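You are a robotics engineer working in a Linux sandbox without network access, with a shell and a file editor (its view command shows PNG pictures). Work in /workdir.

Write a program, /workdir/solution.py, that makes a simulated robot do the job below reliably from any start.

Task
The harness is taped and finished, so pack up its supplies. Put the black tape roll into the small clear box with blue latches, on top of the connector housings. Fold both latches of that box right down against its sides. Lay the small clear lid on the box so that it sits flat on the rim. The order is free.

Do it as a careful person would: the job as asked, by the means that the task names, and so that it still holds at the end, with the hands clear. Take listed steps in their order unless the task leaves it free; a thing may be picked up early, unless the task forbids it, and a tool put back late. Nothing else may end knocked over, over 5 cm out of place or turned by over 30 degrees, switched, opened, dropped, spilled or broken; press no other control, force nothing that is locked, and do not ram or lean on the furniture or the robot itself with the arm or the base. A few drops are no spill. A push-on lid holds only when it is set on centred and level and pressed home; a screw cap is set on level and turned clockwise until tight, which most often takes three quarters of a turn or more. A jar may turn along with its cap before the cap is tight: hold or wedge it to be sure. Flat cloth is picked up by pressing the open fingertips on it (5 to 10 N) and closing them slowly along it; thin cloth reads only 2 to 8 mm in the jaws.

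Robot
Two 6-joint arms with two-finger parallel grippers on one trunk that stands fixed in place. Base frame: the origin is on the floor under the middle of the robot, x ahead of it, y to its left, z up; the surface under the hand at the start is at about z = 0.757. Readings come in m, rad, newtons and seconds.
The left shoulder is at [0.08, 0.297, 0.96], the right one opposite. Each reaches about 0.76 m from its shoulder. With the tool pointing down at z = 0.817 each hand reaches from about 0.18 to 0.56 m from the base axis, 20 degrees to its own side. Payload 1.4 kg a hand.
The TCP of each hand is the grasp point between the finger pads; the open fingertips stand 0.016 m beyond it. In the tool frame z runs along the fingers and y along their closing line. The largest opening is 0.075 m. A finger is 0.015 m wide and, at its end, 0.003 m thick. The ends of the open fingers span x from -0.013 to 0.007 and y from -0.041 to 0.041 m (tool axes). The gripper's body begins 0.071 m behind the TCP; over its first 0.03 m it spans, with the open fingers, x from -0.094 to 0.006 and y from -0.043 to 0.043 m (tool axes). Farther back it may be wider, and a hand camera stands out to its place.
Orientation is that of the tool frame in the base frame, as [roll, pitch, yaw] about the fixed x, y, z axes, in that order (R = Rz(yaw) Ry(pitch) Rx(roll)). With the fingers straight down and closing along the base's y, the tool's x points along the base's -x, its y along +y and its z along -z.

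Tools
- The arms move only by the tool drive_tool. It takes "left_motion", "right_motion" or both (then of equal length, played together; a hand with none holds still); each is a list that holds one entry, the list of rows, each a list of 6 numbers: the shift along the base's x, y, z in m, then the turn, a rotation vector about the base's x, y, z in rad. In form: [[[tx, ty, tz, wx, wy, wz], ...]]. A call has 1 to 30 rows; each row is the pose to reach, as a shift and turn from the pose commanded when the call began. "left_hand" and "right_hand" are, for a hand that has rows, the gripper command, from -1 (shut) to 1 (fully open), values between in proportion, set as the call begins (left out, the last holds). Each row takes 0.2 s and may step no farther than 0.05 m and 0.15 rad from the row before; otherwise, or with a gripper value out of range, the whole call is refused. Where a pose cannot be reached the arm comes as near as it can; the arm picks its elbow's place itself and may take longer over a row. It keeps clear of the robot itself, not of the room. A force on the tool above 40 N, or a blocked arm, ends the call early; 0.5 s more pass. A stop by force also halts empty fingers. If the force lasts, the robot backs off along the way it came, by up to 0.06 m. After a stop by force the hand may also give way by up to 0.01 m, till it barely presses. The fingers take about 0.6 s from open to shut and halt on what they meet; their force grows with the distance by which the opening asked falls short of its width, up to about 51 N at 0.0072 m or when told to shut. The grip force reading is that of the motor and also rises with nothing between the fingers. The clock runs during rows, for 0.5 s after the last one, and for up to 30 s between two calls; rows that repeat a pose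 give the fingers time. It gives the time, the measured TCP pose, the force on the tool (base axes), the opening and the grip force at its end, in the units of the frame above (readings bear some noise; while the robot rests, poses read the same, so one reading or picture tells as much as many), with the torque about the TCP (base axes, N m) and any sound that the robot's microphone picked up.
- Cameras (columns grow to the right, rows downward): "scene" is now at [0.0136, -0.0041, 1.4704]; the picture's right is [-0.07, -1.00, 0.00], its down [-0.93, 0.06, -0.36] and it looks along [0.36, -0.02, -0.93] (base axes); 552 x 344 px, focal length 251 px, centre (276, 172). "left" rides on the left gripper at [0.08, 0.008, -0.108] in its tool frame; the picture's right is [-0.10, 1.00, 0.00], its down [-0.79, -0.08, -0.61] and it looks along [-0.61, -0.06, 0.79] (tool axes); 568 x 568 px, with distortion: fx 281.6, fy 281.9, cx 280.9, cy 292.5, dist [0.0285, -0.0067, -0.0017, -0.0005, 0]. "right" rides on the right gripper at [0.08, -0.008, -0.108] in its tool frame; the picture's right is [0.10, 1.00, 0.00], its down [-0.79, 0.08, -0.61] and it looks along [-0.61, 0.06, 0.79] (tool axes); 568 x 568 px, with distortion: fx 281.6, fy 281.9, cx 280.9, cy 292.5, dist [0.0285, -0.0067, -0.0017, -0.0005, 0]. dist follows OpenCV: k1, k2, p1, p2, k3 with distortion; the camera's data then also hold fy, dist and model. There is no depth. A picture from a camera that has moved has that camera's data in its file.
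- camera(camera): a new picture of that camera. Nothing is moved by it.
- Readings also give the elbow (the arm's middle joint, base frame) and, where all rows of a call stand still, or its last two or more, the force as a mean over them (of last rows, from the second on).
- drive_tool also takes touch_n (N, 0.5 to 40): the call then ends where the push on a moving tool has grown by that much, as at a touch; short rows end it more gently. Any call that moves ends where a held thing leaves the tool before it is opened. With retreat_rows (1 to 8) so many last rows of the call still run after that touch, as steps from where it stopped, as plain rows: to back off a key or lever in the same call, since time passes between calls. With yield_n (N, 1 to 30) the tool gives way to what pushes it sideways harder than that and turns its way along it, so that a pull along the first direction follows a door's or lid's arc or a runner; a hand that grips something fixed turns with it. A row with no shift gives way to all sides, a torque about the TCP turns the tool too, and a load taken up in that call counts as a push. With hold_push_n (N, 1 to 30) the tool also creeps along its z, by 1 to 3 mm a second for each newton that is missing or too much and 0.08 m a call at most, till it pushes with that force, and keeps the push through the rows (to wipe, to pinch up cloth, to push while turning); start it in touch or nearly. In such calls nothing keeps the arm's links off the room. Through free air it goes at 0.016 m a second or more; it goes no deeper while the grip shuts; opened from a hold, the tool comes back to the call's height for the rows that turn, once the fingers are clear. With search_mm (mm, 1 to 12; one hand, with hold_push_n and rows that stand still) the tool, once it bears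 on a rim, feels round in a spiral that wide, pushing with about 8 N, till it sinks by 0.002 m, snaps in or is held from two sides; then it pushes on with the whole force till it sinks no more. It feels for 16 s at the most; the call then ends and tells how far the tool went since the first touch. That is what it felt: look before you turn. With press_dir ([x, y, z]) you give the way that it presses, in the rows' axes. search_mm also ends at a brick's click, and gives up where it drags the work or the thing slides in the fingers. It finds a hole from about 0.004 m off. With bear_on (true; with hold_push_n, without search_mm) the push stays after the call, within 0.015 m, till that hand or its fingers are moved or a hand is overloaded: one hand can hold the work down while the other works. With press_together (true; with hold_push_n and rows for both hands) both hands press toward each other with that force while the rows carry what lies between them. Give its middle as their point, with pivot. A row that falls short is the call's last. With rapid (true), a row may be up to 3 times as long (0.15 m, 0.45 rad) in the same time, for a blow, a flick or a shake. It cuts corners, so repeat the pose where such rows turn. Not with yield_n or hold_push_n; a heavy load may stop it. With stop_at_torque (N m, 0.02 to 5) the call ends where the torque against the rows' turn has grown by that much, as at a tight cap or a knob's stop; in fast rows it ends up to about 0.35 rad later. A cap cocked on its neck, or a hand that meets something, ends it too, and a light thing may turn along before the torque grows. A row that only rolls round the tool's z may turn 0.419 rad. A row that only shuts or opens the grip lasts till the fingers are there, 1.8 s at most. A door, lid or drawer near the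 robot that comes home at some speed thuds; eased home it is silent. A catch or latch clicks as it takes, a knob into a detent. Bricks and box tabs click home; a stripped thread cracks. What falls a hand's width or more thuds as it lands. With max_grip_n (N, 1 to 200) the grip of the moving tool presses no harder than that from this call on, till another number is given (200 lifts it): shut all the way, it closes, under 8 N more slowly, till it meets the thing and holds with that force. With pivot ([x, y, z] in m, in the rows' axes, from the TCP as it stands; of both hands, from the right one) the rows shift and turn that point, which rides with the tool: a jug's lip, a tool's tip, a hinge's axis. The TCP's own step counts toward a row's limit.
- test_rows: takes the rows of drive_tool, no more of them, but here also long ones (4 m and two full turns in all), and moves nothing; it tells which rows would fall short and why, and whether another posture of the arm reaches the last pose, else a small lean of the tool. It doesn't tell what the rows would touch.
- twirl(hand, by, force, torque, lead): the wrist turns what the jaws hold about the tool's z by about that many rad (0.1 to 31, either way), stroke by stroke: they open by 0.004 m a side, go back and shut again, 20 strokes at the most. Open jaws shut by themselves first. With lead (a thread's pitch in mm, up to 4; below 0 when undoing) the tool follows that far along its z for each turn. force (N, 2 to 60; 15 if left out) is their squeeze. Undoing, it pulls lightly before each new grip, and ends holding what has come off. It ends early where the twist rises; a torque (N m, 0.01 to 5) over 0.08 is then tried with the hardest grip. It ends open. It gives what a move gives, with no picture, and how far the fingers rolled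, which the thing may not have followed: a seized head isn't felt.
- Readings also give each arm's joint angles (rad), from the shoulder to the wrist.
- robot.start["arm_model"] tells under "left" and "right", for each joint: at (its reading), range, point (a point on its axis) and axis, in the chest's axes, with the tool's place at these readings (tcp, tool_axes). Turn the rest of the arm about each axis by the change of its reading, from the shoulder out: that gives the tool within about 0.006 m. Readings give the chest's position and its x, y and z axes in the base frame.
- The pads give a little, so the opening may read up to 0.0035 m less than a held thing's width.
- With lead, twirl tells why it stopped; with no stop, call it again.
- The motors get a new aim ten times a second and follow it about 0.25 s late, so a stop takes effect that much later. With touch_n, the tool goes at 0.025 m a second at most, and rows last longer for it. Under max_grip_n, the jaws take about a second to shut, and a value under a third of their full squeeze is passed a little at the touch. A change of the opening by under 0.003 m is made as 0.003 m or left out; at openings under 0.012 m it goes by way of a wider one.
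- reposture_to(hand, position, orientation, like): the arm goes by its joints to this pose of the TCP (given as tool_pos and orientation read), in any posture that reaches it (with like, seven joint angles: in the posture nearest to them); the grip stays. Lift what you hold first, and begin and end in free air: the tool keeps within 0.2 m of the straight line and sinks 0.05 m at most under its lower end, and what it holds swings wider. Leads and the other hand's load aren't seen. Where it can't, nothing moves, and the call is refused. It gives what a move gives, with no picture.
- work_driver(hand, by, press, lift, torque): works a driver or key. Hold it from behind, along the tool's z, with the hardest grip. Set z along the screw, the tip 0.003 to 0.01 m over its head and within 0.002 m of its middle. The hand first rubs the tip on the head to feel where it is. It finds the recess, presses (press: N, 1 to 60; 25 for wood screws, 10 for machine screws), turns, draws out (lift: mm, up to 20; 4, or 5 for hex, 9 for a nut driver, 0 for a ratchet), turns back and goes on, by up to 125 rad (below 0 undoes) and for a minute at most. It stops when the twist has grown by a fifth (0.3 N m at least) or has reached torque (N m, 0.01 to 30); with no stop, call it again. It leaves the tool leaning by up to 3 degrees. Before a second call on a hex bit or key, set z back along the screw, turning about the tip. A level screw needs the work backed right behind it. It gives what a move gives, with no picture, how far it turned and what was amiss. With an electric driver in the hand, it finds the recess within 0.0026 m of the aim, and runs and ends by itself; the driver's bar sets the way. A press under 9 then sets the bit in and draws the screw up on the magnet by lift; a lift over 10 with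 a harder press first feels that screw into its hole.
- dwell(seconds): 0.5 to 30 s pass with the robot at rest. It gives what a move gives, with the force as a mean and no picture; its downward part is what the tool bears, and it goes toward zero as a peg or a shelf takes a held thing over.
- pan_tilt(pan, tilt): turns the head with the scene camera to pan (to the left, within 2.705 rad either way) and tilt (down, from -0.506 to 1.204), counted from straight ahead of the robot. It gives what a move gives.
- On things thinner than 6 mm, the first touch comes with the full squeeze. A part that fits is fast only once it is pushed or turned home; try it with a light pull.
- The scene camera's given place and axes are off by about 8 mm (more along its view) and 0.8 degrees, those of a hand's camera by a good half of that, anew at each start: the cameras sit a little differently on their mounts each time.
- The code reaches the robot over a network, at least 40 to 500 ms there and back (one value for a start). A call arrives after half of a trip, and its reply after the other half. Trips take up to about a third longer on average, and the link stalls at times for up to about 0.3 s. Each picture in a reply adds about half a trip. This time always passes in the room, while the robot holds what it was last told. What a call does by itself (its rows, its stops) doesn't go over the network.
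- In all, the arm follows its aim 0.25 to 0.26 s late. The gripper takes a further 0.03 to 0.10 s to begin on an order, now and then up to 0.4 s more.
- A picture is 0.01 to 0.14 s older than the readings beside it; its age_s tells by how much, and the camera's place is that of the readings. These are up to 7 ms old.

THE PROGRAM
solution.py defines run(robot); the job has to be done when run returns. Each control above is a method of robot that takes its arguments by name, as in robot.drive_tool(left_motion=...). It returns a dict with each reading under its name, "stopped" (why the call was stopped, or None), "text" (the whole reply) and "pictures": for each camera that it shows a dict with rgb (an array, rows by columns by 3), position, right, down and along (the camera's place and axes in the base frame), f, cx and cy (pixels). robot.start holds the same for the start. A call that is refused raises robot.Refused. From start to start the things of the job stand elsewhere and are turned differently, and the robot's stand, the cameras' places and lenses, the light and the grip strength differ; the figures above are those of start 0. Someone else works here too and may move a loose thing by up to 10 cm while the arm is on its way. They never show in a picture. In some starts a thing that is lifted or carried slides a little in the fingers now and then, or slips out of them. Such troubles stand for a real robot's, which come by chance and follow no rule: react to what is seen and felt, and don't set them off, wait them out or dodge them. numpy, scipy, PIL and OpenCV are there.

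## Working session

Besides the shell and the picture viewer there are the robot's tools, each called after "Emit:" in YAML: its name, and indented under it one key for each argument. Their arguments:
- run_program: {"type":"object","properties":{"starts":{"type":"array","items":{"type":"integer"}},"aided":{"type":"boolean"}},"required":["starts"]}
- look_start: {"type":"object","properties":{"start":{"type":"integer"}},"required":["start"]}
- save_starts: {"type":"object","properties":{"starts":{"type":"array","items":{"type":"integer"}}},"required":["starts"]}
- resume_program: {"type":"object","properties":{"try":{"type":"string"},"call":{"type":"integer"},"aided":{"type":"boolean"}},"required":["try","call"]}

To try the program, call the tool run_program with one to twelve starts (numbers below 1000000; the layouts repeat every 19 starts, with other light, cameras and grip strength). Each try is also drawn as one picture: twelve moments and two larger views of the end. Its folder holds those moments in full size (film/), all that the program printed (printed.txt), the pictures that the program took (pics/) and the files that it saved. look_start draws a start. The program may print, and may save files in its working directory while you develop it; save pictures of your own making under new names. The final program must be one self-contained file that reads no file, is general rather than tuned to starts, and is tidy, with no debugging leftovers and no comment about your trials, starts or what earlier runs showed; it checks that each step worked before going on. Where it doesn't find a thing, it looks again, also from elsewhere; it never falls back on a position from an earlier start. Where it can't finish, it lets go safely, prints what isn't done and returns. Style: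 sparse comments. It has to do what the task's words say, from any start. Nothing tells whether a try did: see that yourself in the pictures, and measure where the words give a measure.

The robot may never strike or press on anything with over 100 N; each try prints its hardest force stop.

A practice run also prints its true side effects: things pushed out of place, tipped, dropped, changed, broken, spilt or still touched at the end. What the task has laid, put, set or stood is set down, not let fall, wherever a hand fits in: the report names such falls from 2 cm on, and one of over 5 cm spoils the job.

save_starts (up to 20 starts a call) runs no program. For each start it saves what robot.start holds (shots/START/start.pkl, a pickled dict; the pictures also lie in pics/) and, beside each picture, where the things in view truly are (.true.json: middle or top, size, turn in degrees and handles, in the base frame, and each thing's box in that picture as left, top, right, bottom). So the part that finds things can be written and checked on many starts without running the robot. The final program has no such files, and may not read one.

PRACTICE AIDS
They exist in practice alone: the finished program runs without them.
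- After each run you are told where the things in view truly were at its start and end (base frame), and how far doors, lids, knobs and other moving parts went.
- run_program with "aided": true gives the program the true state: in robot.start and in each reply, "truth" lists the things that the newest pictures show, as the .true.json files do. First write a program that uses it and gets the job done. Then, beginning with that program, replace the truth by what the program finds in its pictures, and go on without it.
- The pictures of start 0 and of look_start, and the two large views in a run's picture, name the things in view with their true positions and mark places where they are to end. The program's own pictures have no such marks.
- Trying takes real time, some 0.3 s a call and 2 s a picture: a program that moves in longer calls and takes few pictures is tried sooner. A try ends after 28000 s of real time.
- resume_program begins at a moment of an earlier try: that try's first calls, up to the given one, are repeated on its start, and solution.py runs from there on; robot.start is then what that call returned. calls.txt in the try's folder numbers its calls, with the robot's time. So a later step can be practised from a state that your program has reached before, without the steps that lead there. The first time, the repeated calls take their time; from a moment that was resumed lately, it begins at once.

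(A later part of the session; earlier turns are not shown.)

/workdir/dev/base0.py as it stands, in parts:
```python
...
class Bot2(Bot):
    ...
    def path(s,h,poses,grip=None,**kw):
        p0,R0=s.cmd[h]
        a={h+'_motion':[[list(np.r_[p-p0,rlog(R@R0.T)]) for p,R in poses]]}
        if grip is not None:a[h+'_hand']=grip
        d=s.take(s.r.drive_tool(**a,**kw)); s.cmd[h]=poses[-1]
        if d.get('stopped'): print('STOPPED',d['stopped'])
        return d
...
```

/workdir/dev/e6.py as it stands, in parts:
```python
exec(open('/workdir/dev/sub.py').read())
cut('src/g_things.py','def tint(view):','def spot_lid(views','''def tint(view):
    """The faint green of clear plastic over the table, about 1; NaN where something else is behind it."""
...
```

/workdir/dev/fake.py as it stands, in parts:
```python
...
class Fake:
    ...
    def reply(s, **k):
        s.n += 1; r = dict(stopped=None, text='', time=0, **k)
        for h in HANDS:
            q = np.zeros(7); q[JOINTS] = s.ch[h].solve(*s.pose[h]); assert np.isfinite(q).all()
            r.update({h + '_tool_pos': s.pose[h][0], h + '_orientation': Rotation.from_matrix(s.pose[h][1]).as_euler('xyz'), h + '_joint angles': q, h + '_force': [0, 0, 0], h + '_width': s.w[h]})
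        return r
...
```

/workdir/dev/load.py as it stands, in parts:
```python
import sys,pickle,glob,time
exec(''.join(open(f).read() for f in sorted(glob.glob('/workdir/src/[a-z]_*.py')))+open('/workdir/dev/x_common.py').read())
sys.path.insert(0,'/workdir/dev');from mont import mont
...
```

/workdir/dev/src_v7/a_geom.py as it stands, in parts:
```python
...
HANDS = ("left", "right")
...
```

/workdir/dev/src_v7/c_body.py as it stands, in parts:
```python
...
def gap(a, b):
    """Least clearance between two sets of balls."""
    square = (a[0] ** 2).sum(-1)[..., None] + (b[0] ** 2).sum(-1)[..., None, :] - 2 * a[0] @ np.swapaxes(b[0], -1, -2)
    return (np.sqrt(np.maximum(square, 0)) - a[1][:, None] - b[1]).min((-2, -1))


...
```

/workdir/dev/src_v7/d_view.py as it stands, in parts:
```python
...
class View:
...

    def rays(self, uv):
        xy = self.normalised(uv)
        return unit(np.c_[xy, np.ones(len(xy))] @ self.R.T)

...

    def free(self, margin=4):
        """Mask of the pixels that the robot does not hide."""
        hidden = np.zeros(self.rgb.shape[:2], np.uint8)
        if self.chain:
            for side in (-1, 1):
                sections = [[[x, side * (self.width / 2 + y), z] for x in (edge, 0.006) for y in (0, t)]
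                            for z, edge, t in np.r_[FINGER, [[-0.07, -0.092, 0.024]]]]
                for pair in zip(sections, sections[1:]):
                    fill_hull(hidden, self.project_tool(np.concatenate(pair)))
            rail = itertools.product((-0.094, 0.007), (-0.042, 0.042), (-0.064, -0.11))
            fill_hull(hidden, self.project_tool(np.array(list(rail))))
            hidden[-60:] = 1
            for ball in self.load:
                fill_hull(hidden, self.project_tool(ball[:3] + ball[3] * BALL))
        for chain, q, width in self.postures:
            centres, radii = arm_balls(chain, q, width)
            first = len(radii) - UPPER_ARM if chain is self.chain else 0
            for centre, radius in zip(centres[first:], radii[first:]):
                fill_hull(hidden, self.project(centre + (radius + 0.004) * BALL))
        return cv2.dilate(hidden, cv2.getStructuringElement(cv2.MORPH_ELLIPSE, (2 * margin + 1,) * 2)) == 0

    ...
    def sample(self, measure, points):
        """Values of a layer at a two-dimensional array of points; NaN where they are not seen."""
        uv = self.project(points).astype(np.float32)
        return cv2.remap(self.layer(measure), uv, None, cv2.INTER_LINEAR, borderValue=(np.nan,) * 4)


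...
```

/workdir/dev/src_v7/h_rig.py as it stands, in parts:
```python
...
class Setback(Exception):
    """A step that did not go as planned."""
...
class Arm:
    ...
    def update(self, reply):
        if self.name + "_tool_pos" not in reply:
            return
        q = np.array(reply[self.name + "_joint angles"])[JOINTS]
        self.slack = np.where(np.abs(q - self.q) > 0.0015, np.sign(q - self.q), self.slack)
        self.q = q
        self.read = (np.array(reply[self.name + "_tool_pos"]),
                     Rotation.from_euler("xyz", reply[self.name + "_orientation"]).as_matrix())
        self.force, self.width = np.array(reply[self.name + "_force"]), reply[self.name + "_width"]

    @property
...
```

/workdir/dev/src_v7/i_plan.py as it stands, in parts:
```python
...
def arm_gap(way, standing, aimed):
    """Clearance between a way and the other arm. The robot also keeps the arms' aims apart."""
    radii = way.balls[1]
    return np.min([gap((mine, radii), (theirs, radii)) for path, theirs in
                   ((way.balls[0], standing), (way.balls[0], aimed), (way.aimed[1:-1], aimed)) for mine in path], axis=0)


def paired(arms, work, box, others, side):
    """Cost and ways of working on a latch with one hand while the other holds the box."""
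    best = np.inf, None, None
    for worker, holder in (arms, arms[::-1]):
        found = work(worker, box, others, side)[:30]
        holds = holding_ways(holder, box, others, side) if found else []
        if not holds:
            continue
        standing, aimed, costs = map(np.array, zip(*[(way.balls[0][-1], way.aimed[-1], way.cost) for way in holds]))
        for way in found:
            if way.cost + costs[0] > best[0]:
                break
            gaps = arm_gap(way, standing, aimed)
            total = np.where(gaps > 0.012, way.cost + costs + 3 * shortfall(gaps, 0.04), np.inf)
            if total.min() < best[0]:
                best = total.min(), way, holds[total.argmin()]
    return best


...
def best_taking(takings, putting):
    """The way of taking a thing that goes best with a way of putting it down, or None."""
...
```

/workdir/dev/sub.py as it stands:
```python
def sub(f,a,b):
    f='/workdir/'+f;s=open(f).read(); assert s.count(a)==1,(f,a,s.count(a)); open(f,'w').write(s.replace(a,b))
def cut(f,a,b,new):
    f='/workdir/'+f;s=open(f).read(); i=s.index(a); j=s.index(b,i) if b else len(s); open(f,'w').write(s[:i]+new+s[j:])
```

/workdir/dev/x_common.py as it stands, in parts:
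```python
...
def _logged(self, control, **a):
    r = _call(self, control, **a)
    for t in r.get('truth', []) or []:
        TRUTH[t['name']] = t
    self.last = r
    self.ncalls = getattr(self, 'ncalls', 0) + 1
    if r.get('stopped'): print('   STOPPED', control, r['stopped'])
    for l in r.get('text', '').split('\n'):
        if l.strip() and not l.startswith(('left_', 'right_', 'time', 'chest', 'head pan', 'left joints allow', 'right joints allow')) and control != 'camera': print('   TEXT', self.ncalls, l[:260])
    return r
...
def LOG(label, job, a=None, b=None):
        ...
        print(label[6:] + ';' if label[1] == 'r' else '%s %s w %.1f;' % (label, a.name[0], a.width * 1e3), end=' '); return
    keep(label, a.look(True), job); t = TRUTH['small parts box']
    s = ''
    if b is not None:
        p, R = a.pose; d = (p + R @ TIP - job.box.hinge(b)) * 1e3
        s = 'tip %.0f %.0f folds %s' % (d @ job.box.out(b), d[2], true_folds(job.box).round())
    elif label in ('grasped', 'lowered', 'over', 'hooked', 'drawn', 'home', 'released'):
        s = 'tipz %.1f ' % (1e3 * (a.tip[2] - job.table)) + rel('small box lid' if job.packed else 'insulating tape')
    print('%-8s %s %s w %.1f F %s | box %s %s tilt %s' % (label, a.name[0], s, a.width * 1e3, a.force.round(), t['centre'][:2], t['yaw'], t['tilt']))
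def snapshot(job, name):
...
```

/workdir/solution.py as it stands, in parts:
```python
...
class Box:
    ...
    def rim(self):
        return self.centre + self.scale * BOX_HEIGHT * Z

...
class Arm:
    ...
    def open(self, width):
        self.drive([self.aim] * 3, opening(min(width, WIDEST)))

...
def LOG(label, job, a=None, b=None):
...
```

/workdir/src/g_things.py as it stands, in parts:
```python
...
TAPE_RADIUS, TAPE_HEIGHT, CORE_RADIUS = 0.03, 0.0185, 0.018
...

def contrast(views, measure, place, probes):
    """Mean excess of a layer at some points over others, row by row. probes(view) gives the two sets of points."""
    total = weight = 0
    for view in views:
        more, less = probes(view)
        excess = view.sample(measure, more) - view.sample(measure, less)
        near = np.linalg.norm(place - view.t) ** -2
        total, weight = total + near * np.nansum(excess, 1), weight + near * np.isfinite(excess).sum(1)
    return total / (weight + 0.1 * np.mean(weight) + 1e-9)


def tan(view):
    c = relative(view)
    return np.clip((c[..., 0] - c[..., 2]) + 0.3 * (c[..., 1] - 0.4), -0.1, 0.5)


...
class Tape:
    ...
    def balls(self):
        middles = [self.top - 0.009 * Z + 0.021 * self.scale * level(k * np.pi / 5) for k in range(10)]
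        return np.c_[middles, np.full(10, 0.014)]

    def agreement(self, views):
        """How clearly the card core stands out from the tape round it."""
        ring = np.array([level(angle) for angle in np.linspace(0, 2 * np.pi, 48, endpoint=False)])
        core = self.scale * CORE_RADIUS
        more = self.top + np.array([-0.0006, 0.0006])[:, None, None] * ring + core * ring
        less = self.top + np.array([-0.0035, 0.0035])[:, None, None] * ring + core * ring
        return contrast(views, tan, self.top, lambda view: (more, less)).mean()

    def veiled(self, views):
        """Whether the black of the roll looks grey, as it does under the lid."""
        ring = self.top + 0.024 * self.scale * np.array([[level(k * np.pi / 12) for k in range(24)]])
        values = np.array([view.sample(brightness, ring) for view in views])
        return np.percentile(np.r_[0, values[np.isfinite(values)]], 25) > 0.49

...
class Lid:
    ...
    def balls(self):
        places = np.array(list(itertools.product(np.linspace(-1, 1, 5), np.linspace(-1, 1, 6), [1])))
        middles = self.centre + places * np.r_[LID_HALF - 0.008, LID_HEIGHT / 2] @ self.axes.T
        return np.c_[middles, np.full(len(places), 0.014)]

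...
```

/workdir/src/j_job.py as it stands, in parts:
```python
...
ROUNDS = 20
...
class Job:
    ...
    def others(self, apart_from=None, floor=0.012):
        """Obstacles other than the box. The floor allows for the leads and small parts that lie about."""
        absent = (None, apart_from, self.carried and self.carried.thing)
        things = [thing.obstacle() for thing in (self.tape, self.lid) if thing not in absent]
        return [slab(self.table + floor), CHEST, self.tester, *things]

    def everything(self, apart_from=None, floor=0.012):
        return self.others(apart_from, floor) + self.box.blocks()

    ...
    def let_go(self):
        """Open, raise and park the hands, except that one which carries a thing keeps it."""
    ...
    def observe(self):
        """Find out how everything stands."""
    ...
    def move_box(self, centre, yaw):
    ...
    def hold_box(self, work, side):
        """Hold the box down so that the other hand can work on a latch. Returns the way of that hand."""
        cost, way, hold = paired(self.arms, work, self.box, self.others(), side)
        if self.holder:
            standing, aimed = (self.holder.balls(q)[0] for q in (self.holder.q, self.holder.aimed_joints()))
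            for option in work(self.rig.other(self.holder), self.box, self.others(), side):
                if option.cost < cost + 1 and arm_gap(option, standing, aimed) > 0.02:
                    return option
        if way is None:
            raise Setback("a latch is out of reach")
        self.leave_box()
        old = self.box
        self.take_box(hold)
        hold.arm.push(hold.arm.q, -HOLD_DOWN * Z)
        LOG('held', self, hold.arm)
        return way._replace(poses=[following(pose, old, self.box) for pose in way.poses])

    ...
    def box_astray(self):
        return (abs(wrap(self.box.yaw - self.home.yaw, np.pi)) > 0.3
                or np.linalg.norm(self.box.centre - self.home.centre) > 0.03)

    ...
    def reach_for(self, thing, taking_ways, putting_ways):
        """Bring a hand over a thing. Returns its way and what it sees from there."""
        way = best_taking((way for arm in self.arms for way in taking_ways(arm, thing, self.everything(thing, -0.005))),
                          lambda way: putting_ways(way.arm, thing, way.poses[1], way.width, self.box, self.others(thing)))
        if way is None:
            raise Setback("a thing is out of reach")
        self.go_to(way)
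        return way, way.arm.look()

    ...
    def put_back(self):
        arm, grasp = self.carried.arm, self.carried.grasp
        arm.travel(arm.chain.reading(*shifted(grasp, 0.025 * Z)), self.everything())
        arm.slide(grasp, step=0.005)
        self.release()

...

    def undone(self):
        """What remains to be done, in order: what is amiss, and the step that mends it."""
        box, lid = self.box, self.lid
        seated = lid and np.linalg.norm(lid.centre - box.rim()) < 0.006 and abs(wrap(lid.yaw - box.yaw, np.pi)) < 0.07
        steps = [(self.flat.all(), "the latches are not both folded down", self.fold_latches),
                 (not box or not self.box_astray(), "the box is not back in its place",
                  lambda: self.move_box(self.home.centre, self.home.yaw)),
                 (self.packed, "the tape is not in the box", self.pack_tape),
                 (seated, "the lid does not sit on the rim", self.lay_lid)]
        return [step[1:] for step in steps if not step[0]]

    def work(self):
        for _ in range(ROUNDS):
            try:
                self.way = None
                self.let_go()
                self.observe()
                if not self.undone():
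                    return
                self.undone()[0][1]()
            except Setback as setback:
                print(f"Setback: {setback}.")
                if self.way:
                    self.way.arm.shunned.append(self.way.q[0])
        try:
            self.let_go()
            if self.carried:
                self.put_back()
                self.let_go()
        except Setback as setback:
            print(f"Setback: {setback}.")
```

```bash
cd /workdir && grep -v SNAP runs/048_start32/log.txt | cut -c1-260
```

```text
obs0 27 err 0 0 -0.0 folds 1 2 true 0 0 agree [0.84 0.87] box 500 105 -113
  tape [-2.  0.  4.] 0.13 lid [ -1.   1. -11.] -0.5 0.51 | true tape 126 276 z 10 yaw -90 tilt 0  lid 267 70 z 10 yaw -51 tilt 0
chk err -1 4 -1.2 folds 1 2 true 0 0 agree [0.98 0.99] box 500 105 -113
took r w 2.6; held r w 2.6; chk err -0 1 -0.4 folds 0 2 true 0 0 agree [0.79 0.72] box 496 107 -115
pinched l w 8.6; tilted l w 8.6; chk err -0 3 -0.4 folds 70 2 true 68 0 agree [0.83 0.86] box 497 108 -116
chk err 1 -0 0.6 folds 69 2 true 68 0 agree [0.9  0.78] box 497 108 -116
2 a 51 o 19; 2 a 52 o 19; 5 a 55 o 21; 7 a 54 o 22; 10 a 55 o 22; 12 a 86 o 28; 12 a 180 o 34; chk err 1 -1 -1.0 folds 146 3 true 127 0 agree [0.92 0.82] box 497 108 -115
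chk err 1 1 -1.1 folds 145 3 true 127 0 agree [0.69 0.71] box 496 108 -115
bite     l tip 3 -13 folds [164.   0.] w 17.2 F [ 5. -2.  1.] | box [0.5, 0.115] -117.0 tilt 1
flat     l tip -3 -15 folds [180.   0.] w 11.9 F [-2.  1.  1.] | box [0.499, 0.11] -116.0 tilt 0
chk err -1 0 -0.6 folds 181 2 true 180 0 agree [0.9  0.73] box 499 110 -116
chk err -1 3 -0.8 folds 181 2 true 180 0 agree [0.8  0.89] box 499 110 -116
took r w 2.6; held r w 2.6; chk err -0 -0 0.9 folds 181 0 true 180 0 agree [0.66 0.78] box 495 110 -118
pinched l w 8.6; tilted l w 8.6; chk err -0 1 -0.4 folds 181 69 true 180 68 agree [0.83 0.88] box 492 109 -116
Setback: there is no clear way for the left arm.
obs1 8 err -0 1 -0.5 folds 179 68 true 180 68 agree [1.   0.92] box 492 109 -117
  tape [-1. -0.  4.] 0.12 lid [ -1.  -0. -11.] 0.0 0.56 | true tape 106 293 z 10 yaw -86 tilt 0  lid 261 97 z 10 yaw -47 tilt 0
chk err -1 2 -0.3 folds 181 68 true 180 68 agree [0.91 0.9 ] box 492 109 -117
took l w 2.6; held l w 2.6; chk err 1 0 -0.4 folds 182 67 true 180 68 agree [0.87 0.93] box 494 109 -117
2 a 63 o 15; 2 a 66 o 15; 5 a 66 o 16; 7 a 68 o 17; 10 a 70 o 18; 12 a 70 o 19; 15 a 100 o 25; 15 a 130 o 23; 15 a 133 o 19; 17 a 132 o 18; 20 a 136 o 17; 22 a 146 o 16; chk err 2 -1 -1.0 folds 182 150 true 180 150 agree [0.9  0.99] box 494 110 -117
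chk err -1 0 0.9 folds 179 149 true 180 150 agree [0.92 0.76] box 494 109 -117
bite     l tip 2 -14 folds [180. 166.] w 18.2 F [ 2. -0.  0.] | box [0.491, 0.105] -115.0 tilt 2
flat     l tip -4 -16 folds [180. 180.] w 12.2 F [ 1. -0.  1.] | box [0.494, 0.108] -116.0 tilt 0
chk err -2 -1 -0.1 folds 178 179 true 180 180 agree [0.9  0.86] box 494 108 -116
obs2 8 err -0 1 0.1 folds 180 179 true 180 180 agree [0.97 0.93] box 494 108 -116
  tape [-2. -0.  5.] 0.07 lid [ -1.   1. -11.] 0.0 0.45 | true tape 112 289 z 10 yaw -87 tilt 0  lid 263 90 z 10 yaw -48 tilt 0
tape (array([-2., -0.,  5.]), 0.057) (array([1., 3., 3.]), 0.108) tape 112 289 z 10 yaw -87 tilt 0
grasped  r tipz 9.7 tape 115 289 z 10 yaw 86 tilt 0 w 15.5 F [-8. -2.  0.] | box [0.494, 0.108] -116.0 tilt 0
chk err 1 0 -1.8 folds 180 179 true 180 180 agree [0.84 0.96] box 494 108 -116
lowered  r tipz 26.1 tape 7 1 z 24 yaw -81 tilt 1 w 15.5 F [1. 1. 1.] | box [0.494, 0.108] -116.0 tilt 0
obs3 8 err -0 1 0.1 folds 180 174 true 180 180 agree [0.96 0.91] box 494 108 -116
  tape [-0.  0.  9.] 0.21 lid [ -1.  -0. -11.] 0.0 0.55 | true tape 6 1 z 23 yaw -82 tilt 0  lid 263 90 z 10 yaw -48 tilt 0
lid 0.51 (array([  2.,  -9., -11.]), 0.5) (array([ -1.,  -0., -11.]), 0.0)
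Setback: the lid has moved.
obs4 8 err -0 0 -0.1 folds 181 179 true 180 180 agree [0.96 0.97] box 494 108 -116
  tape [-0. -0.  9.] 0.22 lid [ -2.   1. -11.] -0.5 0.55 | true tape 6 1 z 23 yaw -82 tilt 0  lid 263 90 z 10 yaw -48 tilt 0
lid 0.65 (array([ -2.,   2., -11.]), -0.1) (array([ -2.,   1., -11.]), -0.5)
grasped  r tipz 14.5  lid 265 89 z 10 yaw -49 tilt 0 w 5.0 F [1. 0. 0.] | box [0.494, 0.108] -116.0 tilt 0
tape (array([-1.,  1.,  9.]), 0.072) (array([-0., -0.,  9.]), 0.065) tape 6 1 z 23 yaw -82 tilt 0
over     r tipz 76.9  lid -0 -2 z 73 yaw 0 tilt 1 w 5.0 F [-1. -1. -1.] | box [0.494, 0.108] -116.0 tilt 0
home     r tipz 68.2  lid -0 -2 z 65 yaw 0 tilt 0 w 5.3 F [-6. -9.  1.] | box [0.494, 0.108] -116.0 tilt 0
obs5 8 err -0 1 0.1 folds 181 179 true 180 180 agree [0.96 0.93] box 494 108 -116
  tape [-0. -0.  8.] 0.05 lid [  1.   0. -10.] 0.1 0.59 | true tape 6 1 z 23 yaw -82 tilt 0  lid -0 -2 z 65 yaw 0 tilt 0
```

View /workdir/runs/048_start32/film.png

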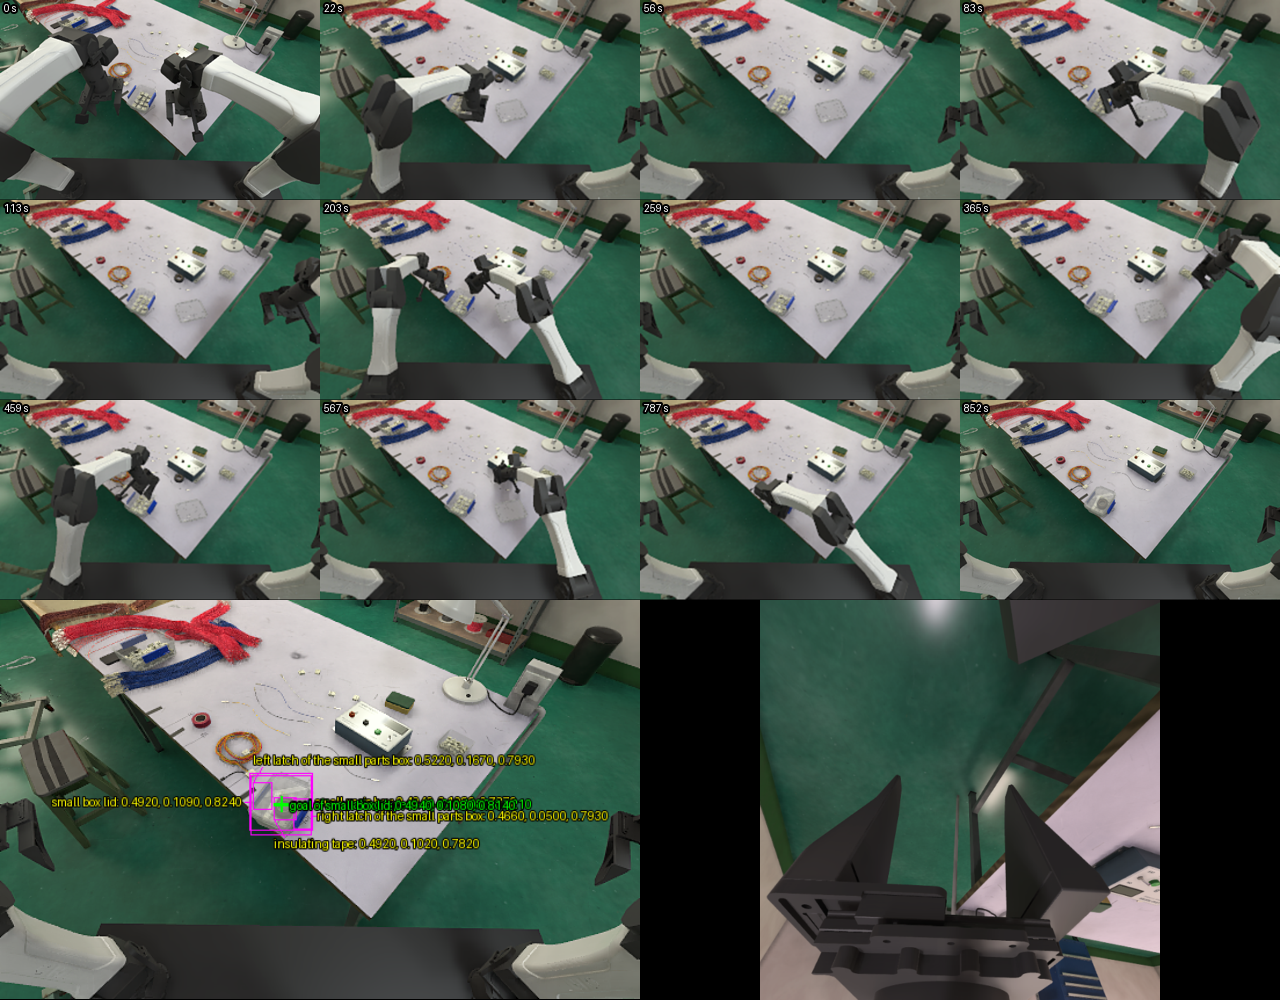

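```bash
cd /workdir && cat > /tmp/e.py <<'EOF'
import sys; sys.path.insert(0,'/workdir/dev')
from sub import *
j='src/j_job.py'
cut(j,'    def undone(self):',None,'''    def undone(self):
        """What remains to be done, in order: what is amiss, and the step that mends it."""
        box, lid = self.box, self.lid
        covered = lid and lid.box
        seated = covered and np.linalg.norm(lid.centre - box.rim()) < 0.006 and abs(np.sin(lid.yaw - box.yaw)) < 0.07
        steps = [(self.flat.all(), "the latches are not both folded down", self.fold_latches),
                 (not box or covered or not self.box_astray(), "the box is not back in its place",
                  lambda: self.move_box(self.home.centre, self.home.yaw)),
                 (self.packed, "the tape is not in the box", self.pack_tape),
                 (seated, "the lid does not sit on the rim", self.lay_lid)]
        return [step[1:] for step in steps if not step[0]]

    def work(self):
        """Look, mend the first thing that is amiss, and look again, till all is well or the rounds are spent."""
        for _ in range(ROUNDS):
            try:
                self.way = None
                self.let_go()
                self.observe()
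                if not self.undone():
                    return
                self.undone()[0][1]()
            except (Setback, ValueError, IndexError, cv2.error) as setback:
                print(f"Setback: {setback}.")
                if self.way:
                    self.way.arm.shunned.append(self.way.q[0])
        self.let_go()
        if self.carried:
            with contextlib.suppress(Setback):
                self.put_back()
            self.let_go()


def run(robot):
    job = Job(robot)
    job.work()
    for amiss, _ in job.undone():
        print(f"Not done: {amiss}.")
''')
EOF
python3 /tmp/e.py && cat > dev/final.sh <<'EOF'
#!/bin/bash
cd /workdir; cat src/[a-z]_*.py | grep -v "^\s*LOG(" > solution.py; python3 -c "import ast;ast.parse(open('solution.py').read())"; awk 'length>120{print FILENAME": "FNR": "length}' solution.py; wc -l solution.py
EOF
bash dev/final.sh; cat > dev/unused.py <<'EOF'
import ast,re,collections
s=open('/workdir/solution.py').read();t=ast.parse(s)
c=collections.Counter(re.findall(r'\w+',s))
for n in ast.walk(t):
    if isinstance(n,(ast.FunctionDef,ast.ClassDef)):
        if c[n.name]<2: print('unused def',n.name)
    if isinstance(n,ast.FunctionDef):
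        loads={x.id for x in ast.walk(n) if isinstance(x,ast.Name) and isinstance(x.ctx,ast.Load)}
        for x in ast.walk(n):
            if isinstance(x,ast.Name) and isinstance(x.ctx,ast.Store) and x.id not in loads and x.id!='_': print('unused local',n.name,x.id)
            if isinstance(x,ast.arg) and x.arg not in loads and x.arg!='self': print('unused arg',n.name,x.arg)
for n in t.body:
    if isinstance(n,ast.Assign):
        for x in ast.walk(n):
            if isinstance(x,ast.Name) and isinstance(x.ctx,ast.Store) and c[x.id]<2: print('unused const',x.id)
    if isinstance(n,(ast.Import,ast.ImportFrom)):
        for a in n.names:
            if c[a.asname or a.name]<2: print('unused import',a.name)
st={x.attr for x in ast.walk(t) if isinstance(x,ast.Attribute) and isinstance(x.ctx,ast.Store)};ld={x.attr for x in ast.walk(t) if isinstance(x,ast.Attribute) and isinstance(x.ctx,ast.Load)}
print('unused attrs',st-ld)
import builtins
defined={x.id for x in ast.walk(t) if isinstance(x,ast.Name) and isinstance(x.ctx,ast.Store)}|{x.arg for x in ast.walk(t) if isinstance(x,ast.arg)}|{x.name for x in ast.walk(t) if isinstance(x,(ast.FunctionDef,ast.ClassDef,ast.ExceptHandler))}|{a.asname or a.name for x in ast.walk(t) if isinstance(x,(ast.Import,ast.ImportFrom)) for a in x.names}|set(dir(builtins))
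print('undefined',{x.id for x in ast.walk(t) if isinstance(x,ast.Name)}-defined)
EOF
python3 dev/unused.py; awk 'length>120{print FNR": "$0}' solution.py
```

```text
solution.py: 1440: 121
solution.py: 1821: 122
1945 solution.py
unused def run
unused def on_plane
unused arg agreement view
unused attrs {'force'}
undefined set()
1440:                    ((way.balls[0], standing), (way.balls[0], aimed), (way.aimed[1:-1], aimed)) for mine in path], axis=0)
1821:                           lambda way: putting_ways(way.arm, thing, way.poses[1], way.width, self.box, self.others(thing)))
```

```bash
cd /workdir && cat > /tmp/e.py <<'EOF'
import sys; sys.path.insert(0,'/workdir/dev')
from sub import *
g='src/g_things.py'
cut(g,'def contrast(','def tan(','')
cut(g,'        core = self.scale * CORE_RADIUS','    def veiled','''        radii = self.scale * CORE_RADIUS + np.array([-0.0006, 0.0006, -0.0035, 0.0035])
        total = weight = 0
        for view in views:
            on_core, beside = np.vsplit(view.sample(tan, self.top + radii[:, None, None] * ring), 2)
            excess, near = on_core - beside, np.linalg.norm(self.top - view.t) ** -2
            total, weight = total + near * np.nansum(excess, 1), weight + near * np.isfinite(excess).sum(1)
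        return np.mean(total / (weight + 0.1 * np.mean(weight) + 1e-9))

''')
cut('src/d_view.py','    def rays(','    def free(','')
sub('src/h_rig.py','''        self.force, self.width = np.array(reply[self.name + "_force"]), reply[self.name + "_width"]
''','''        self.width = reply[self.name + "_width"]
''')
cut('src/i_plan.py','    radii = way.balls[1]\n','def paired','''    centres, radii = way.balls
    pairs = (centres, standing), (centres, aimed), (way.aimed[1:-1], aimed)
    return np.min([gap((mine, radii), (theirs, radii)) for path, theirs in pairs for mine in path], axis=0)


''')
cut('src/j_job.py','        way = best_taking(','        if way is None:\n            raise Setback("a thing','''        blocks, others = self.everything(thing, -0.005), self.others(thing)
        way = best_taking((way for arm in self.arms for way in taking_ways(arm, thing, blocks)),
                          lambda way: putting_ways(way.arm, thing, way.poses[1], way.width, self.box, others))
''')
sub('dev/x_common.py','a.force.round()',"np.round(job.rig.lastF.get(a.name, 0))")
sub('dev/x_common.py',"    self.last = r\n","    self.last = r\n    self.lastF = {**getattr(self, 'lastF', {}), **{h: r[h + '_force'] for h in HANDS if h + '_force' in r}}\n")
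EOF
python3 /tmp/e.py && bash dev/final.sh && python3 dev/unused.py
```

```text
1930 solution.py
unused def run
unused attrs set()
undefined set()
```

Emit:
run_program:
  starts: [190,191,192,193,194,195,196,197,198,199]

```text
start 190: the program ran to its end; ended at 705 s after 343 calls; force stops 0; side effects: none; picture: runs/049_start190/film.png
truly, at the start (base frame, m): left latch of the small parts box middle [0.498, 0.196, 0.821], turned to 180.0 degrees (shut 0.0, open 180.0); right latch of the small parts box middle [0.424, 0.094, 0.821], turned to 180.0 degrees (shut 0.0, open 180.0); insulating tape middle [0.48, -0.212, 0.766], turned 19.0 degrees; small parts box middle [0.461, 0.145, 0.785], turned -126.0 degrees; small box lid middle [0.388, -0.03, 0.767], turned 120.0 degrees; small box rim top [0.461, 0.145, 0.812], turned -126.0 degrees; connector housing middle [0.423, 0.172, 0.766], turned 141.0 degrees; connector housing middle [0.406, 0.147, 0.766], turned 162.0 degrees; connector housing middle [0.441, 0.197, 0.766], turned -125.0 degrees; connector housing middle [0.448, 0.154, 0.766], turned -107.0 degrees; connector housing middle [0.43, 0.13, 0.766], turned -27.0 degrees; connector housing middle [0.466, 0.179, 0.766], turned 123.0 degrees; connector housing middle [0.473, 0.136, 0.766], turned -126.0 degrees; connector housing middle [0.455, 0.112, 0.766], turned -17.0 degrees; connector housing middle [0.491, 0.161, 0.766], turned 32.0 degrees; small black harness plug middle [0.504, 0.304, 0.76], turned 137.0 degrees
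truly, at the end (base frame, m): left latch of the small parts box middle [0.499, 0.195, 0.792], turned to -0.0 degrees (shut 0.0, open 180.0); right latch of the small parts box middle [0.422, 0.09, 0.792], turned to -0.0 degrees (shut 0.0, open 180.0); insulating tape middle [0.459, 0.139, 0.78], turned 18.0 degrees; small parts box middle [0.461, 0.143, 0.785], turned -126.0 degrees; small box lid middle [0.461, 0.142, 0.822], turned 53.0 degrees; small box rim top [0.461, 0.143, 0.812], turned -126.0 degrees
truly, parts that move: left latch of the small parts box turns from 0 (shut) to 180 (open) degrees: 180 at the start, -0 to 180 on the way, -0 at the end; right latch of the small parts box turns from 0 (shut) to 180 (open) degrees: 180 at the start, -0 to 180 on the way, -0 at the end; tester power switch turns from -22 (shut) to 22 (open) degrees: -22 at the start, -22 to -22 on the way, -22 at the end; test button slides from 0 (shut) to 4 (open) mm: -0 at the start, -0 to -0 on the way, -0 at the end

start 191: the program ran to its end; ended at 2014 s after 819 calls; force stops 0; side effects: none; picture: runs/049_start191/film.png
truly, at the start (base frame, m): left latch of the small parts box middle [0.555, 0.182, 0.825], turned to 180.0 degrees (shut 0.0, open 180.0); right latch of the small parts box middle [0.436, 0.222, 0.825], turned to 180.0 degrees (shut 0.0, open 180.0); insulating tape middle [0.665, -0.026, 0.77], turned 11.0 degrees; small parts box middle [0.495, 0.202, 0.789], turned 161.0 degrees; small box lid middle [0.339, 0.052, 0.771], turned 57.0 degrees; small box rim top [0.495, 0.202, 0.816], turned 161.0 degrees; connector housing middle [0.471, 0.227, 0.77], turned -100.0 degrees; connector housing middle [0.462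, 0.198, 0.77], turned -90.0 degrees; connector housing middle [0.452, 0.169, 0.77], turned 138.0 degrees; connector housing middle [0.481, 0.255, 0.77], turned 90.0 degrees; connector housing middle [0.5, 0.217, 0.77], turned -180.0 degrees; connector housing middle [0.49, 0.188, 0.77], turned 161.0 degrees; connector housing middle [0.481, 0.159, 0.77], turned -130.0 degrees; connector housing middle [0.51, 0.246, 0.77], turned 68.0 degrees; connector housing middle [0.519, 0.178, 0.77], turned -40.0 degrees; connector housing middle [0.529, 0.207, 0.77], turned 50.0 degrees
truly, at the end (base frame, m): left latch of the small parts box middle [0.556, 0.183, 0.796], turned to -0.0 degrees (shut 0.0, open 180.0); right latch of the small parts box middle [0.432, 0.224, 0.796], turned to -0.0 degrees (shut 0.0, open 180.0); insulating tape middle [0.492, 0.201, 0.784], turned 8.0 degrees; small parts box middle [0.494, 0.204, 0.789], turned 161.0 degrees; small box lid middle [0.492, 0.206, 0.826], turned -19.0 degrees; small box rim top [0.494, 0.204, 0.816], turned 161.0 degrees; small black harness plug middle [0.546, 0.379, 0.764], turned 136.0 degrees; connector housing middle [0.495, 0.251, 0.77], turned 84.0 degrees; connector housing middle [0.487, 0.223, 0.77], turned -109.0 degrees
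truly, parts that move: left latch of the small parts box turns from 0 (shut) to 180 (open) degrees: 180 at the start, -0 to 180 on the way, -0 at the end; right latch of the small parts box turns from 0 (shut) to 180 (open) degrees: 180 at the start, -0 to 180 on the way, -0 at the end; tester power switch turns from -22 (shut) to 22 (open) degrees: -22 at the start, -22 to -22 on the way, -22 at the end; test button slides from 0 (shut) to 4 (open) mm: -0 at the start, -0 to -0 on the way, -0 at the end
Setback: the box has moved.
Setback: the lid was not found.
Setback: the lid has moved.
Setback: the lid has moved.
Setback: the lid has moved.
Setback: the lid has moved.
Setback: the lid was not found.
Setback: the lid was not found.
Setback: the lid was not found.
Setback: the lid has moved.
Setback: the lid has moved.
Setback: the lid was not found.
Setback: the lid was not found.
Setback: the lid was not found.
Setback: the lid was not found.
Setback: the lid was not found.
Not done: the lid does not sit on the rim.

start 192: the program ran to its end; ended at 746 s after 308 calls; force stops 0; side effects: none; picture: runs/049_start192/film.png
truly, at the start (base frame, m): left latch of the small parts box middle [0.535, 0.155, 0.82], turned to 180.0 degrees (shut 0.0, open 180.0); right latch of the small parts box middle [0.455, 0.058, 0.82], turned to 180.0 degrees (shut 0.0, open 180.0); insulating tape middle [0.474, -0.172, 0.765], turned 116.0 degrees; small parts box middle [0.495, 0.106, 0.784], turned -129.0 degrees; small box lid middle [0.326, -0.115, 0.767], turned 142.0 degrees; small box rim top [0.495, 0.106, 0.811], turned -129.0 degrees; connector housing middle [0.441, 0.112, 0.765], turned 159.0 degrees; connector housing middle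 [0.46, 0.135, 0.765], turned 137.0 degrees; connector housing middle [0.479, 0.159, 0.765], turned -129.0 degrees; connector housing middle [0.464, 0.092, 0.765], turned -31.0 degrees; connector housing middle [0.484, 0.116, 0.765], turned -110.0 degrees; connector housing middle [0.503, 0.14, 0.765], turned 119.0 degrees; connector housing middle [0.488, 0.073, 0.765], turned -20.0 degrees; connector housing middle [0.507, 0.097, 0.765], turned -130.0 degrees; connector housing middle [0.527, 0.12, 0.765], turned 29.0 degrees; connector housing middle [0.511, 0.054, 0.765], turned -153.0 degrees
truly, at the end (base frame, m): left latch of the small parts box middle [0.54, 0.158, 0.791], turned to -0.0 degrees (shut 0.0, open 180.0); right latch of the small parts box middle [0.456, 0.059, 0.791], turned to -0.0 degrees (shut 0.0, open 180.0); insulating tape middle [0.496, 0.107, 0.779], turned 116.0 degrees; small parts box middle [0.498, 0.108, 0.784], turned -130.0 degrees; small box lid middle [0.497, 0.108, 0.822], turned -130.0 degrees; small box rim top [0.498, 0.108, 0.811], turned -130.0 degrees
truly, parts that move: left latch of the small parts box turns from 0 (shut) to 180 (open) degrees: 180 at the start, -0 to 180 on the way, -0 at the end; right latch of the small parts box turns from 0 (shut) to 180 (open) degrees: 180 at the start, -0 to 180 on the way, -0 at the end; test button slides from 0 (shut) to 4 (open) mm: -0 at the start, -0 to -0 on the way, -0 at the end; tester power switch turns from -22 (shut) to 22 (open) degrees: -22 at the start, -22 to -22 on the way, -22 at the end

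start 193: the program ran to its end; ended at 1220 s after 551 calls; force stops 0; side effects: none; picture: runs/049_start193/film.png
truly, at the start (base frame, m): left latch of the small parts box middle [0.605, 0.087, 0.833], turned to 180.0 degrees (shut 0.0, open 180.0); right latch of the small parts box middle [0.485, 0.124, 0.833], turned to 180.0 degrees (shut 0.0, open 180.0); insulating tape middle [0.638, -0.168, 0.778], turned -126.0 degrees; small parts box middle [0.545, 0.105, 0.796], turned 163.0 degrees; small box lid middle [0.357, -0.04, 0.779], turned 84.0 degrees; small box rim top [0.545, 0.105, 0.824], turned 163.0 degrees; connector housing middle [0.529, 0.158, 0.778], turned 91.0 degrees; connector housing middle [0.52, 0.129, 0.778], turned -99.0 degrees; connector housing middle [0.502, 0.071, 0.778], turned 140.0 degrees; connector housing middle [0.559, 0.149, 0.778], turned 70.0 degrees; connector housing middle [0.55, 0.12, 0.778], turned -178.0 degrees; connector housing middle [0.54, 0.091, 0.778], turned 162.0 degrees; connector housing middle [0.531, 0.062, 0.778], turned -128.0 degrees; connector housing middle [0.588, 0.14, 0.778], turned 163.0 degrees; small black harness plug middle [0.587, 0.298, 0.772], turned 131.0 degrees; connector housing middle [0.579, 0.111, 0.778], turned 51.0 degrees
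truly, at the end (base frame, m): left latch of the small parts box middle [0.611, 0.089, 0.803], turned to -0.0 degrees (shut 0.0, open 180.0); right latch of the small parts box middle [0.487, 0.128, 0.803], turned to -0.0 degrees (shut 0.0, open 180.0); insulating tape middle [0.546, 0.108, 0.792], turned -86.0 degrees; small parts box middle [0.549, 0.108, 0.796], turned 162.0 degrees; small box lid middle [0.55, 0.107, 0.834], turned 162.0 degrees; small box rim top [0.549, 0.108, 0.824], turned 162.0 degrees
truly, parts that move: left latch of the small parts box turns from 0 (shut) to 180 (open) degrees: 180 at the start, -0 to 180 on the way, -0 at the end; right latch of the small parts box turns from 0 (shut) to 180 (open) degrees: 180 at the start, -0 to 180 on the way, -0 at the end; test button slides from 0 (shut) to 4 (open) mm: -0 at the start, -0 to -0 on the way, -0 at the end; tester power switch turns from -22 (shut) to 22 (open) degrees: -22 at the start, -22 to -22 on the way, -22 at the end
Setback: the box is not as it was expected.
Setback: the right arm did not get through: stopped in row 5 (right hand): the held thing left the tool; the commanded pose is now the measured one.
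Setback: the box is not as it was expected.
Setback: the box is out of reach.
Setback: the lid has moved.

start 194: the program ran to its end; ended at 735 s after 347 calls; force stops 0; side effects: none; picture: runs/049_start194/film.png
truly, at the start (base frame, m): left latch of the small parts box middle [0.481, 0.146, 0.829], turned to 180.0 degrees (shut 0.0, open 180.0); right latch of the small parts box middle [0.533, 0.031, 0.829], turned to 180.0 degrees (shut 0.0, open 180.0); insulating tape middle [0.54, -0.1, 0.775], turned -14.0 degrees; small parts box middle [0.507, 0.088, 0.793], turned -65.0 degrees; small box lid middle [0.396, -0.247, 0.775], turned 168.0 degrees; small box rim top [0.507, 0.088, 0.82], turned -65.0 degrees; connector housing middle [0.478, 0.042, 0.774], turned -137.0 degrees; connector housing middle [0.465, 0.069, 0.774], turned -159.0 degrees; connector housing middle [0.452, 0.097, 0.774], turned -65.0 degrees; connector housing middle [0.506, 0.054, 0.774], turned 33.0 degrees; connector housing middle [0.493, 0.082, 0.774], turned -46.0 degrees; connector housing middle [0.48, 0.11, 0.774], turned -177.0 degrees; connector housing middle [0.533, 0.067, 0.774], turned 44.0 degrees; connector housing middle [0.521, 0.095, 0.774], turned -66.0 degrees; connector housing middle [0.508, 0.122, 0.774], turned 93.0 degrees; connector housing middle [0.561, 0.08, 0.774], turned -89.0 degrees
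truly, at the end (base frame, m): left latch of the small parts box middle [0.483, 0.147, 0.8], turned to -0.0 degrees (shut 0.0, open 180.0); right latch of the small parts box middle [0.536, 0.028, 0.8], turned to -0.0 degrees (shut 0.0, open 180.0); insulating tape middle [0.504, 0.088, 0.788], turned -43.0 degrees; small parts box middle [0.51, 0.087, 0.793], turned -66.0 degrees; small box lid middle [0.508, 0.088, 0.83], turned 114.0 degrees; small box rim top [0.51, 0.087, 0.82], turned -66.0 degrees
truly, parts that move: left latch of the small parts box turns from 0 (shut) to 180 (open) degrees: 180 at the start, -0 to 180 on the way, -0 at the end; right latch of the small parts box turns from 0 (shut) to 180 (open) degrees: 180 at the start, -0 to 180 on the way, -0 at the end; test button slides from 0 (shut) to 4 (open) mm: -0 at the start, -0 to -0 on the way, -0 at the end; tester power switch turns from -22 (shut) to 22 (open) degrees: -22 at the start, -22 to -22 on the way, -22 at the end
Setback: the right arm did not get through: stopped in row 5 (right hand): the held thing left the tool; the commanded pose is now the measured one.

start 195: the program ran to its end; ended at 560 s after 293 calls; force stops 0; side effects: none; picture: runs/049_start195/film.png
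truly, at the start (base frame, m): left latch of the small parts box middle [0.561, 0.076, 0.83], turned to 180.0 degrees (shut 0.0, open 180.0); right latch of the small parts box middle [0.495, -0.031, 0.83], turned to 180.0 degrees (shut 0.0, open 180.0); insulating tape middle [0.586, -0.164, 0.775], turned 112.0 degrees; small parts box middle [0.528, 0.022, 0.794], turned -122.0 degrees; small box lid middle [0.415, -0.149, 0.777], turned 133.0 degrees; small box rim top [0.528, 0.022, 0.821], turned -122.0 degrees; connector housing middle [0.473, 0.021, 0.775], turned 166.0 degrees; connector housing middle [0.489, 0.047, 0.775], turned 145.0 degrees; connector housing middle [0.505, 0.072, 0.775], turned -121.0 degrees; connector housing middle [0.515, 0.03, 0.775], turned -103.0 degrees; connector housing middle [0.499, 0.005, 0.775], turned -23.0 degrees; connector housing middle [0.531, 0.056, 0.775], turned 127.0 degrees; 6-way harness connector middle [0.56, 0.172, 0.771], turned -134.0 degrees; small black harness plug middle [0.542, 0.255, 0.769], turned 132.0 degrees; connector housing middle [0.541, 0.014, 0.775], turned -122.0 degrees; connector housing middle [0.525, -0.012, 0.775], turned -13.0 degrees
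truly, at the end (base frame, m): left latch of the small parts box middle [0.564, 0.078, 0.801], turned to -0.0 degrees (shut 0.0, open 180.0); right latch of the small parts box middle [0.493, -0.031, 0.801], turned to -0.0 degrees (shut 0.0, open 180.0); insulating tape middle [0.53, 0.025, 0.789], turned 134.0 degrees; small parts box middle [0.529, 0.023, 0.794], turned -123.0 degrees; small box lid middle [0.528, 0.022, 0.832], turned 57.0 degrees; small box rim top [0.529, 0.023, 0.821], turned -123.0 degrees
truly, parts that move: left latch of the small parts box turns from 0 (shut) to 180 (open) degrees: 180 at the start, -0 to 180 on the way, -0 at the end; right latch of the small parts box turns from 0 (shut) to 180 (open) degrees: 180 at the start, -0 to 180 on the way, -0 at the end; tester power switch turns from -22 (shut) to 22 (open) degrees: -22 at the start, -22 to -22 on the way, -22 at the end; test button slides from 0 (shut) to 4 (open) mm: -0 at the start, -0 to -0 on the way, -0 at the end

start 196: the simulator could not run this start; take another

start 197: the program ran to its end; ended at 1763 s after 793 calls; force stops 0; side effects: none; picture: runs/049_start197/film.png
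truly, at the start (base frame, m): left latch of the small parts box middle [0.632, -0.07, 0.819], turned to 180.0 degrees (shut 0.0, open 180.0); right latch of the small parts box middle [0.531, 0.005, 0.819], turned to 180.0 degrees (shut 0.0, open 180.0); insulating tape middle [0.591, -0.216, 0.764], turned 13.0 degrees; small parts box middle [0.582, -0.033, 0.783], turned 143.0 degrees; small box lid middle [0.342, -0.174, 0.765], turned 113.0 degrees; small box rim top [0.582, -0.033, 0.81], turned 143.0 degrees; grey lead terminal farther from the olive bench middle [0.516, -0.263, 0.757], turned 160.0 degrees; connector housing middle [0.53, -0.051, 0.764], turned 120.0 degrees; connector housing middle [0.554, -0.069, 0.764], turned -148.0 degrees; 6-way harness connector middle [0.588, 0.121, 0.76], turned -140.0 degrees; small black harness plug middle [0.579, 0.206, 0.758], turned 125.0 degrees; connector housing middle [0.548, -0.027, 0.764], turned -108.0 degrees; connector housing middle [0.566, -0.002, 0.764], turned -118.0 degrees; black-sleeved harness branch middle [0.595, 0.167, 0.757]; connector housing middle [0.579, -0.088, 0.764], turned -103.0 degrees; connector housing middle [0.585, 0.022, 0.764], turned 71.0 degrees
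truly, at the end (base frame, m): left latch of the small parts box middle [0.635, -0.068, 0.79], turned to -0.0 degrees (shut 0.0, open 180.0); right latch of the small parts box middle [0.53, 0.009, 0.79], turned to -0.0 degrees (shut 0.0, open 180.0); insulating tape middle [0.58, -0.03, 0.778], turned 43.0 degrees; small parts box middle [0.583, -0.03, 0.783], turned 144.0 degrees; small box lid middle [0.578, -0.027, 0.82], turned 144.0 degrees; small box rim top [0.583, -0.03, 0.81], turned 144.0 degrees
truly, parts that move: left latch of the small parts box turns from 0 (shut) to 180 (open) degrees: 180 at the start, -0 to 180 on the way, -0 at the end; right latch of the small parts box turns from 0 (shut) to 180 (open) degrees: 180 at the start, -0 to 180 on the way, -0 at the end; tester power switch turns from -22 (shut) to 22 (open) degrees: -22 at the start, -22 to -22 on the way, -22 at the end; test button slides from 0 (shut) to 4 (open) mm: -0 at the start, -0 to -0 on the way, -0 at the end
Setback: the lid was not found.
Setback: the lid was not found.
Setback: the lid has moved.
Setback: the lid was not found.
Setback: the lid was not found.
Setback: the lid was not found.
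Setback: the lid was not found.
Setback: the lid has moved.
Setback: the lid was not found.
Setback: the lid was not found.
Setback: the lid was not found.
Setback: the lid was not found.
Setback: the lid was not found.
Setback: the lid was not found.
Setback: the lid was not found.
Setback: the lid was not found.
Setback: the lid was not found.

start 198: the program ran to its end; ended at 933 s after 406 calls; force stops 0; side effects: none; picture: runs/049_start198/film.png
truly, at the start (base frame, m): left latch of the small parts box middle [0.626, 0.016, 0.815], turned to 180.0 degrees (shut 0.0, open 180.0); right latch of the small parts box middle [0.509, 0.061, 0.815], turned to 180.0 degrees (shut 0.0, open 180.0); insulating tape middle [0.502, -0.226, 0.76], turned 122.0 degrees; small parts box middle [0.567, 0.039, 0.779], turned 159.0 degrees; small box lid middle [0.378, -0.139, 0.761], turned -53.0 degrees; small box rim top [0.567, 0.039, 0.806], turned 159.0 degrees; connector housing middle [0.533, 0.036, 0.76], turned -92.0 degrees; connector housing middle [0.544, 0.064, 0.76], turned -103.0 degrees; connector housing middle [0.522, 0.007, 0.76], turned 136.0 degrees; connector housing middle [0.555, 0.092, 0.76], turned 87.0 degrees; connector housing middle [0.551, -0.004, 0.76], turned -132.0 degrees; grey lead terminal farther from the olive bench middle [0.57, -0.205, 0.753], turned 170.0 degrees; 6-way harness connector middle [0.573, 0.184, 0.756], turned -130.0 degrees; connector housing middle [0.562, 0.024, 0.76], turned 158.0 degrees; connector housing middle [0.573, 0.053, 0.76], turned 178.0 degrees; connector housing middle [0.584, 0.081, 0.76], turned 66.0 degrees
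truly, at the end (base frame, m): left latch of the small parts box middle [0.63, 0.016, 0.786], turned to -0.0 degrees (shut 0.0, open 180.0); right latch of the small parts box middle [0.509, 0.063, 0.786], turned to -0.0 degrees (shut 0.0, open 180.0); insulating tape middle [0.565, 0.039, 0.774], turned 92.0 degrees; small parts box middle [0.569, 0.04, 0.779], turned 159.0 degrees; small box lid middle [0.566, 0.037, 0.816], turned -22.0 degrees; small box rim top [0.569, 0.04, 0.806], turned 159.0 degrees
truly, parts that move: left latch of the small parts box turns from 0 (shut) to 180 (open) degrees: 180 at the start, -0 to 180 on the way, -0 at the end; right latch of the small parts box turns from 0 (shut) to 180 (open) degrees: 180 at the start, -0 to 180 on the way, -0 at the end; tester power switch turns from -22 (shut) to 22 (open) degrees: -22 at the start, -22 to -22 on the way, -22 at the end; test button slides from 0 (shut) to 4 (open) mm: -0 at the start, -0 to -0 on the way, -0 at the end
Setback: the box is not as it was expected.

start 199: the program ran to its end; ended at 651 s after 336 calls; force stops 0; side effects: none; picture: runs/049_start199/film.png
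truly, at the start (base frame, m): left latch of the small parts box middle [0.529, 0.062, 0.821], turned to 180.0 degrees (shut 0.0, open 180.0); right latch of the small parts box middle [0.481, -0.054, 0.821], turned to 180.0 degrees (shut 0.0, open 180.0); insulating tape middle [0.581, -0.181, 0.768], turned 152.0 degrees; small parts box middle [0.505, 0.004, 0.785], turned -113.0 degrees; small box lid middle [0.362, -0.182, 0.767], turned -137.0 degrees; small box rim top [0.505, 0.004, 0.812], turned -113.0 degrees; connector housing middle [0.451, -0.007, 0.766], turned 176.0 degrees; connector housing middle [0.479, -0.018, 0.766], turned -14.0 degrees; connector housing middle [0.463, 0.022, 0.766], turned 154.0 degrees; connector housing middle [0.508, -0.03, 0.766], turned -4.0 degrees; connector housing middle [0.491, 0.01, 0.766], turned -94.0 degrees; connector housing middle [0.536, -0.042, 0.766], turned -136.0 degrees; connector housing middle [0.475, 0.05, 0.766], turned -112.0 degrees; connector housing middle [0.519, -0.002, 0.766], turned -113.0 degrees; connector housing middle [0.503, 0.038, 0.766], turned 136.0 degrees; connector housing middle [0.547, -0.014, 0.766], turned -44.0 degrees
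truly, at the end (base frame, m): left latch of the small parts box middle [0.53, 0.061, 0.792], turned to -0.0 degrees (shut 0.0, open 180.0); right latch of the small parts box middle [0.475, -0.057, 0.792], turned to -0.0 degrees (shut 0.0, open 180.0); insulating tape middle [0.504, 0.002, 0.781], turned 152.0 degrees; small parts box middle [0.503, 0.002, 0.785], turned -115.0 degrees; small box lid middle [0.504, 0.0, 0.822], turned -115.0 degrees; small box rim top [0.503, 0.002, 0.812], turned -115.0 degrees
truly, parts that move: left latch of the small parts box turns from 0 (shut) to 180 (open) degrees: 180 at the start, -0 to 180 on the way, -0 at the end; right latch of the small parts box turns from 0 (shut) to 180 (open) degrees: 180 at the start, -0 to 180 on the way, -0 at the end; tester power switch turns from -22 (shut) to 22 (open) degrees: -22 at the start, -22 to -22 on the way, -22 at the end; test button slides from 0 (shut) to 4 (open) mm: -0 at the start, -0 to -0 on the way, -0 at the end
Setback: the lid has moved.
```

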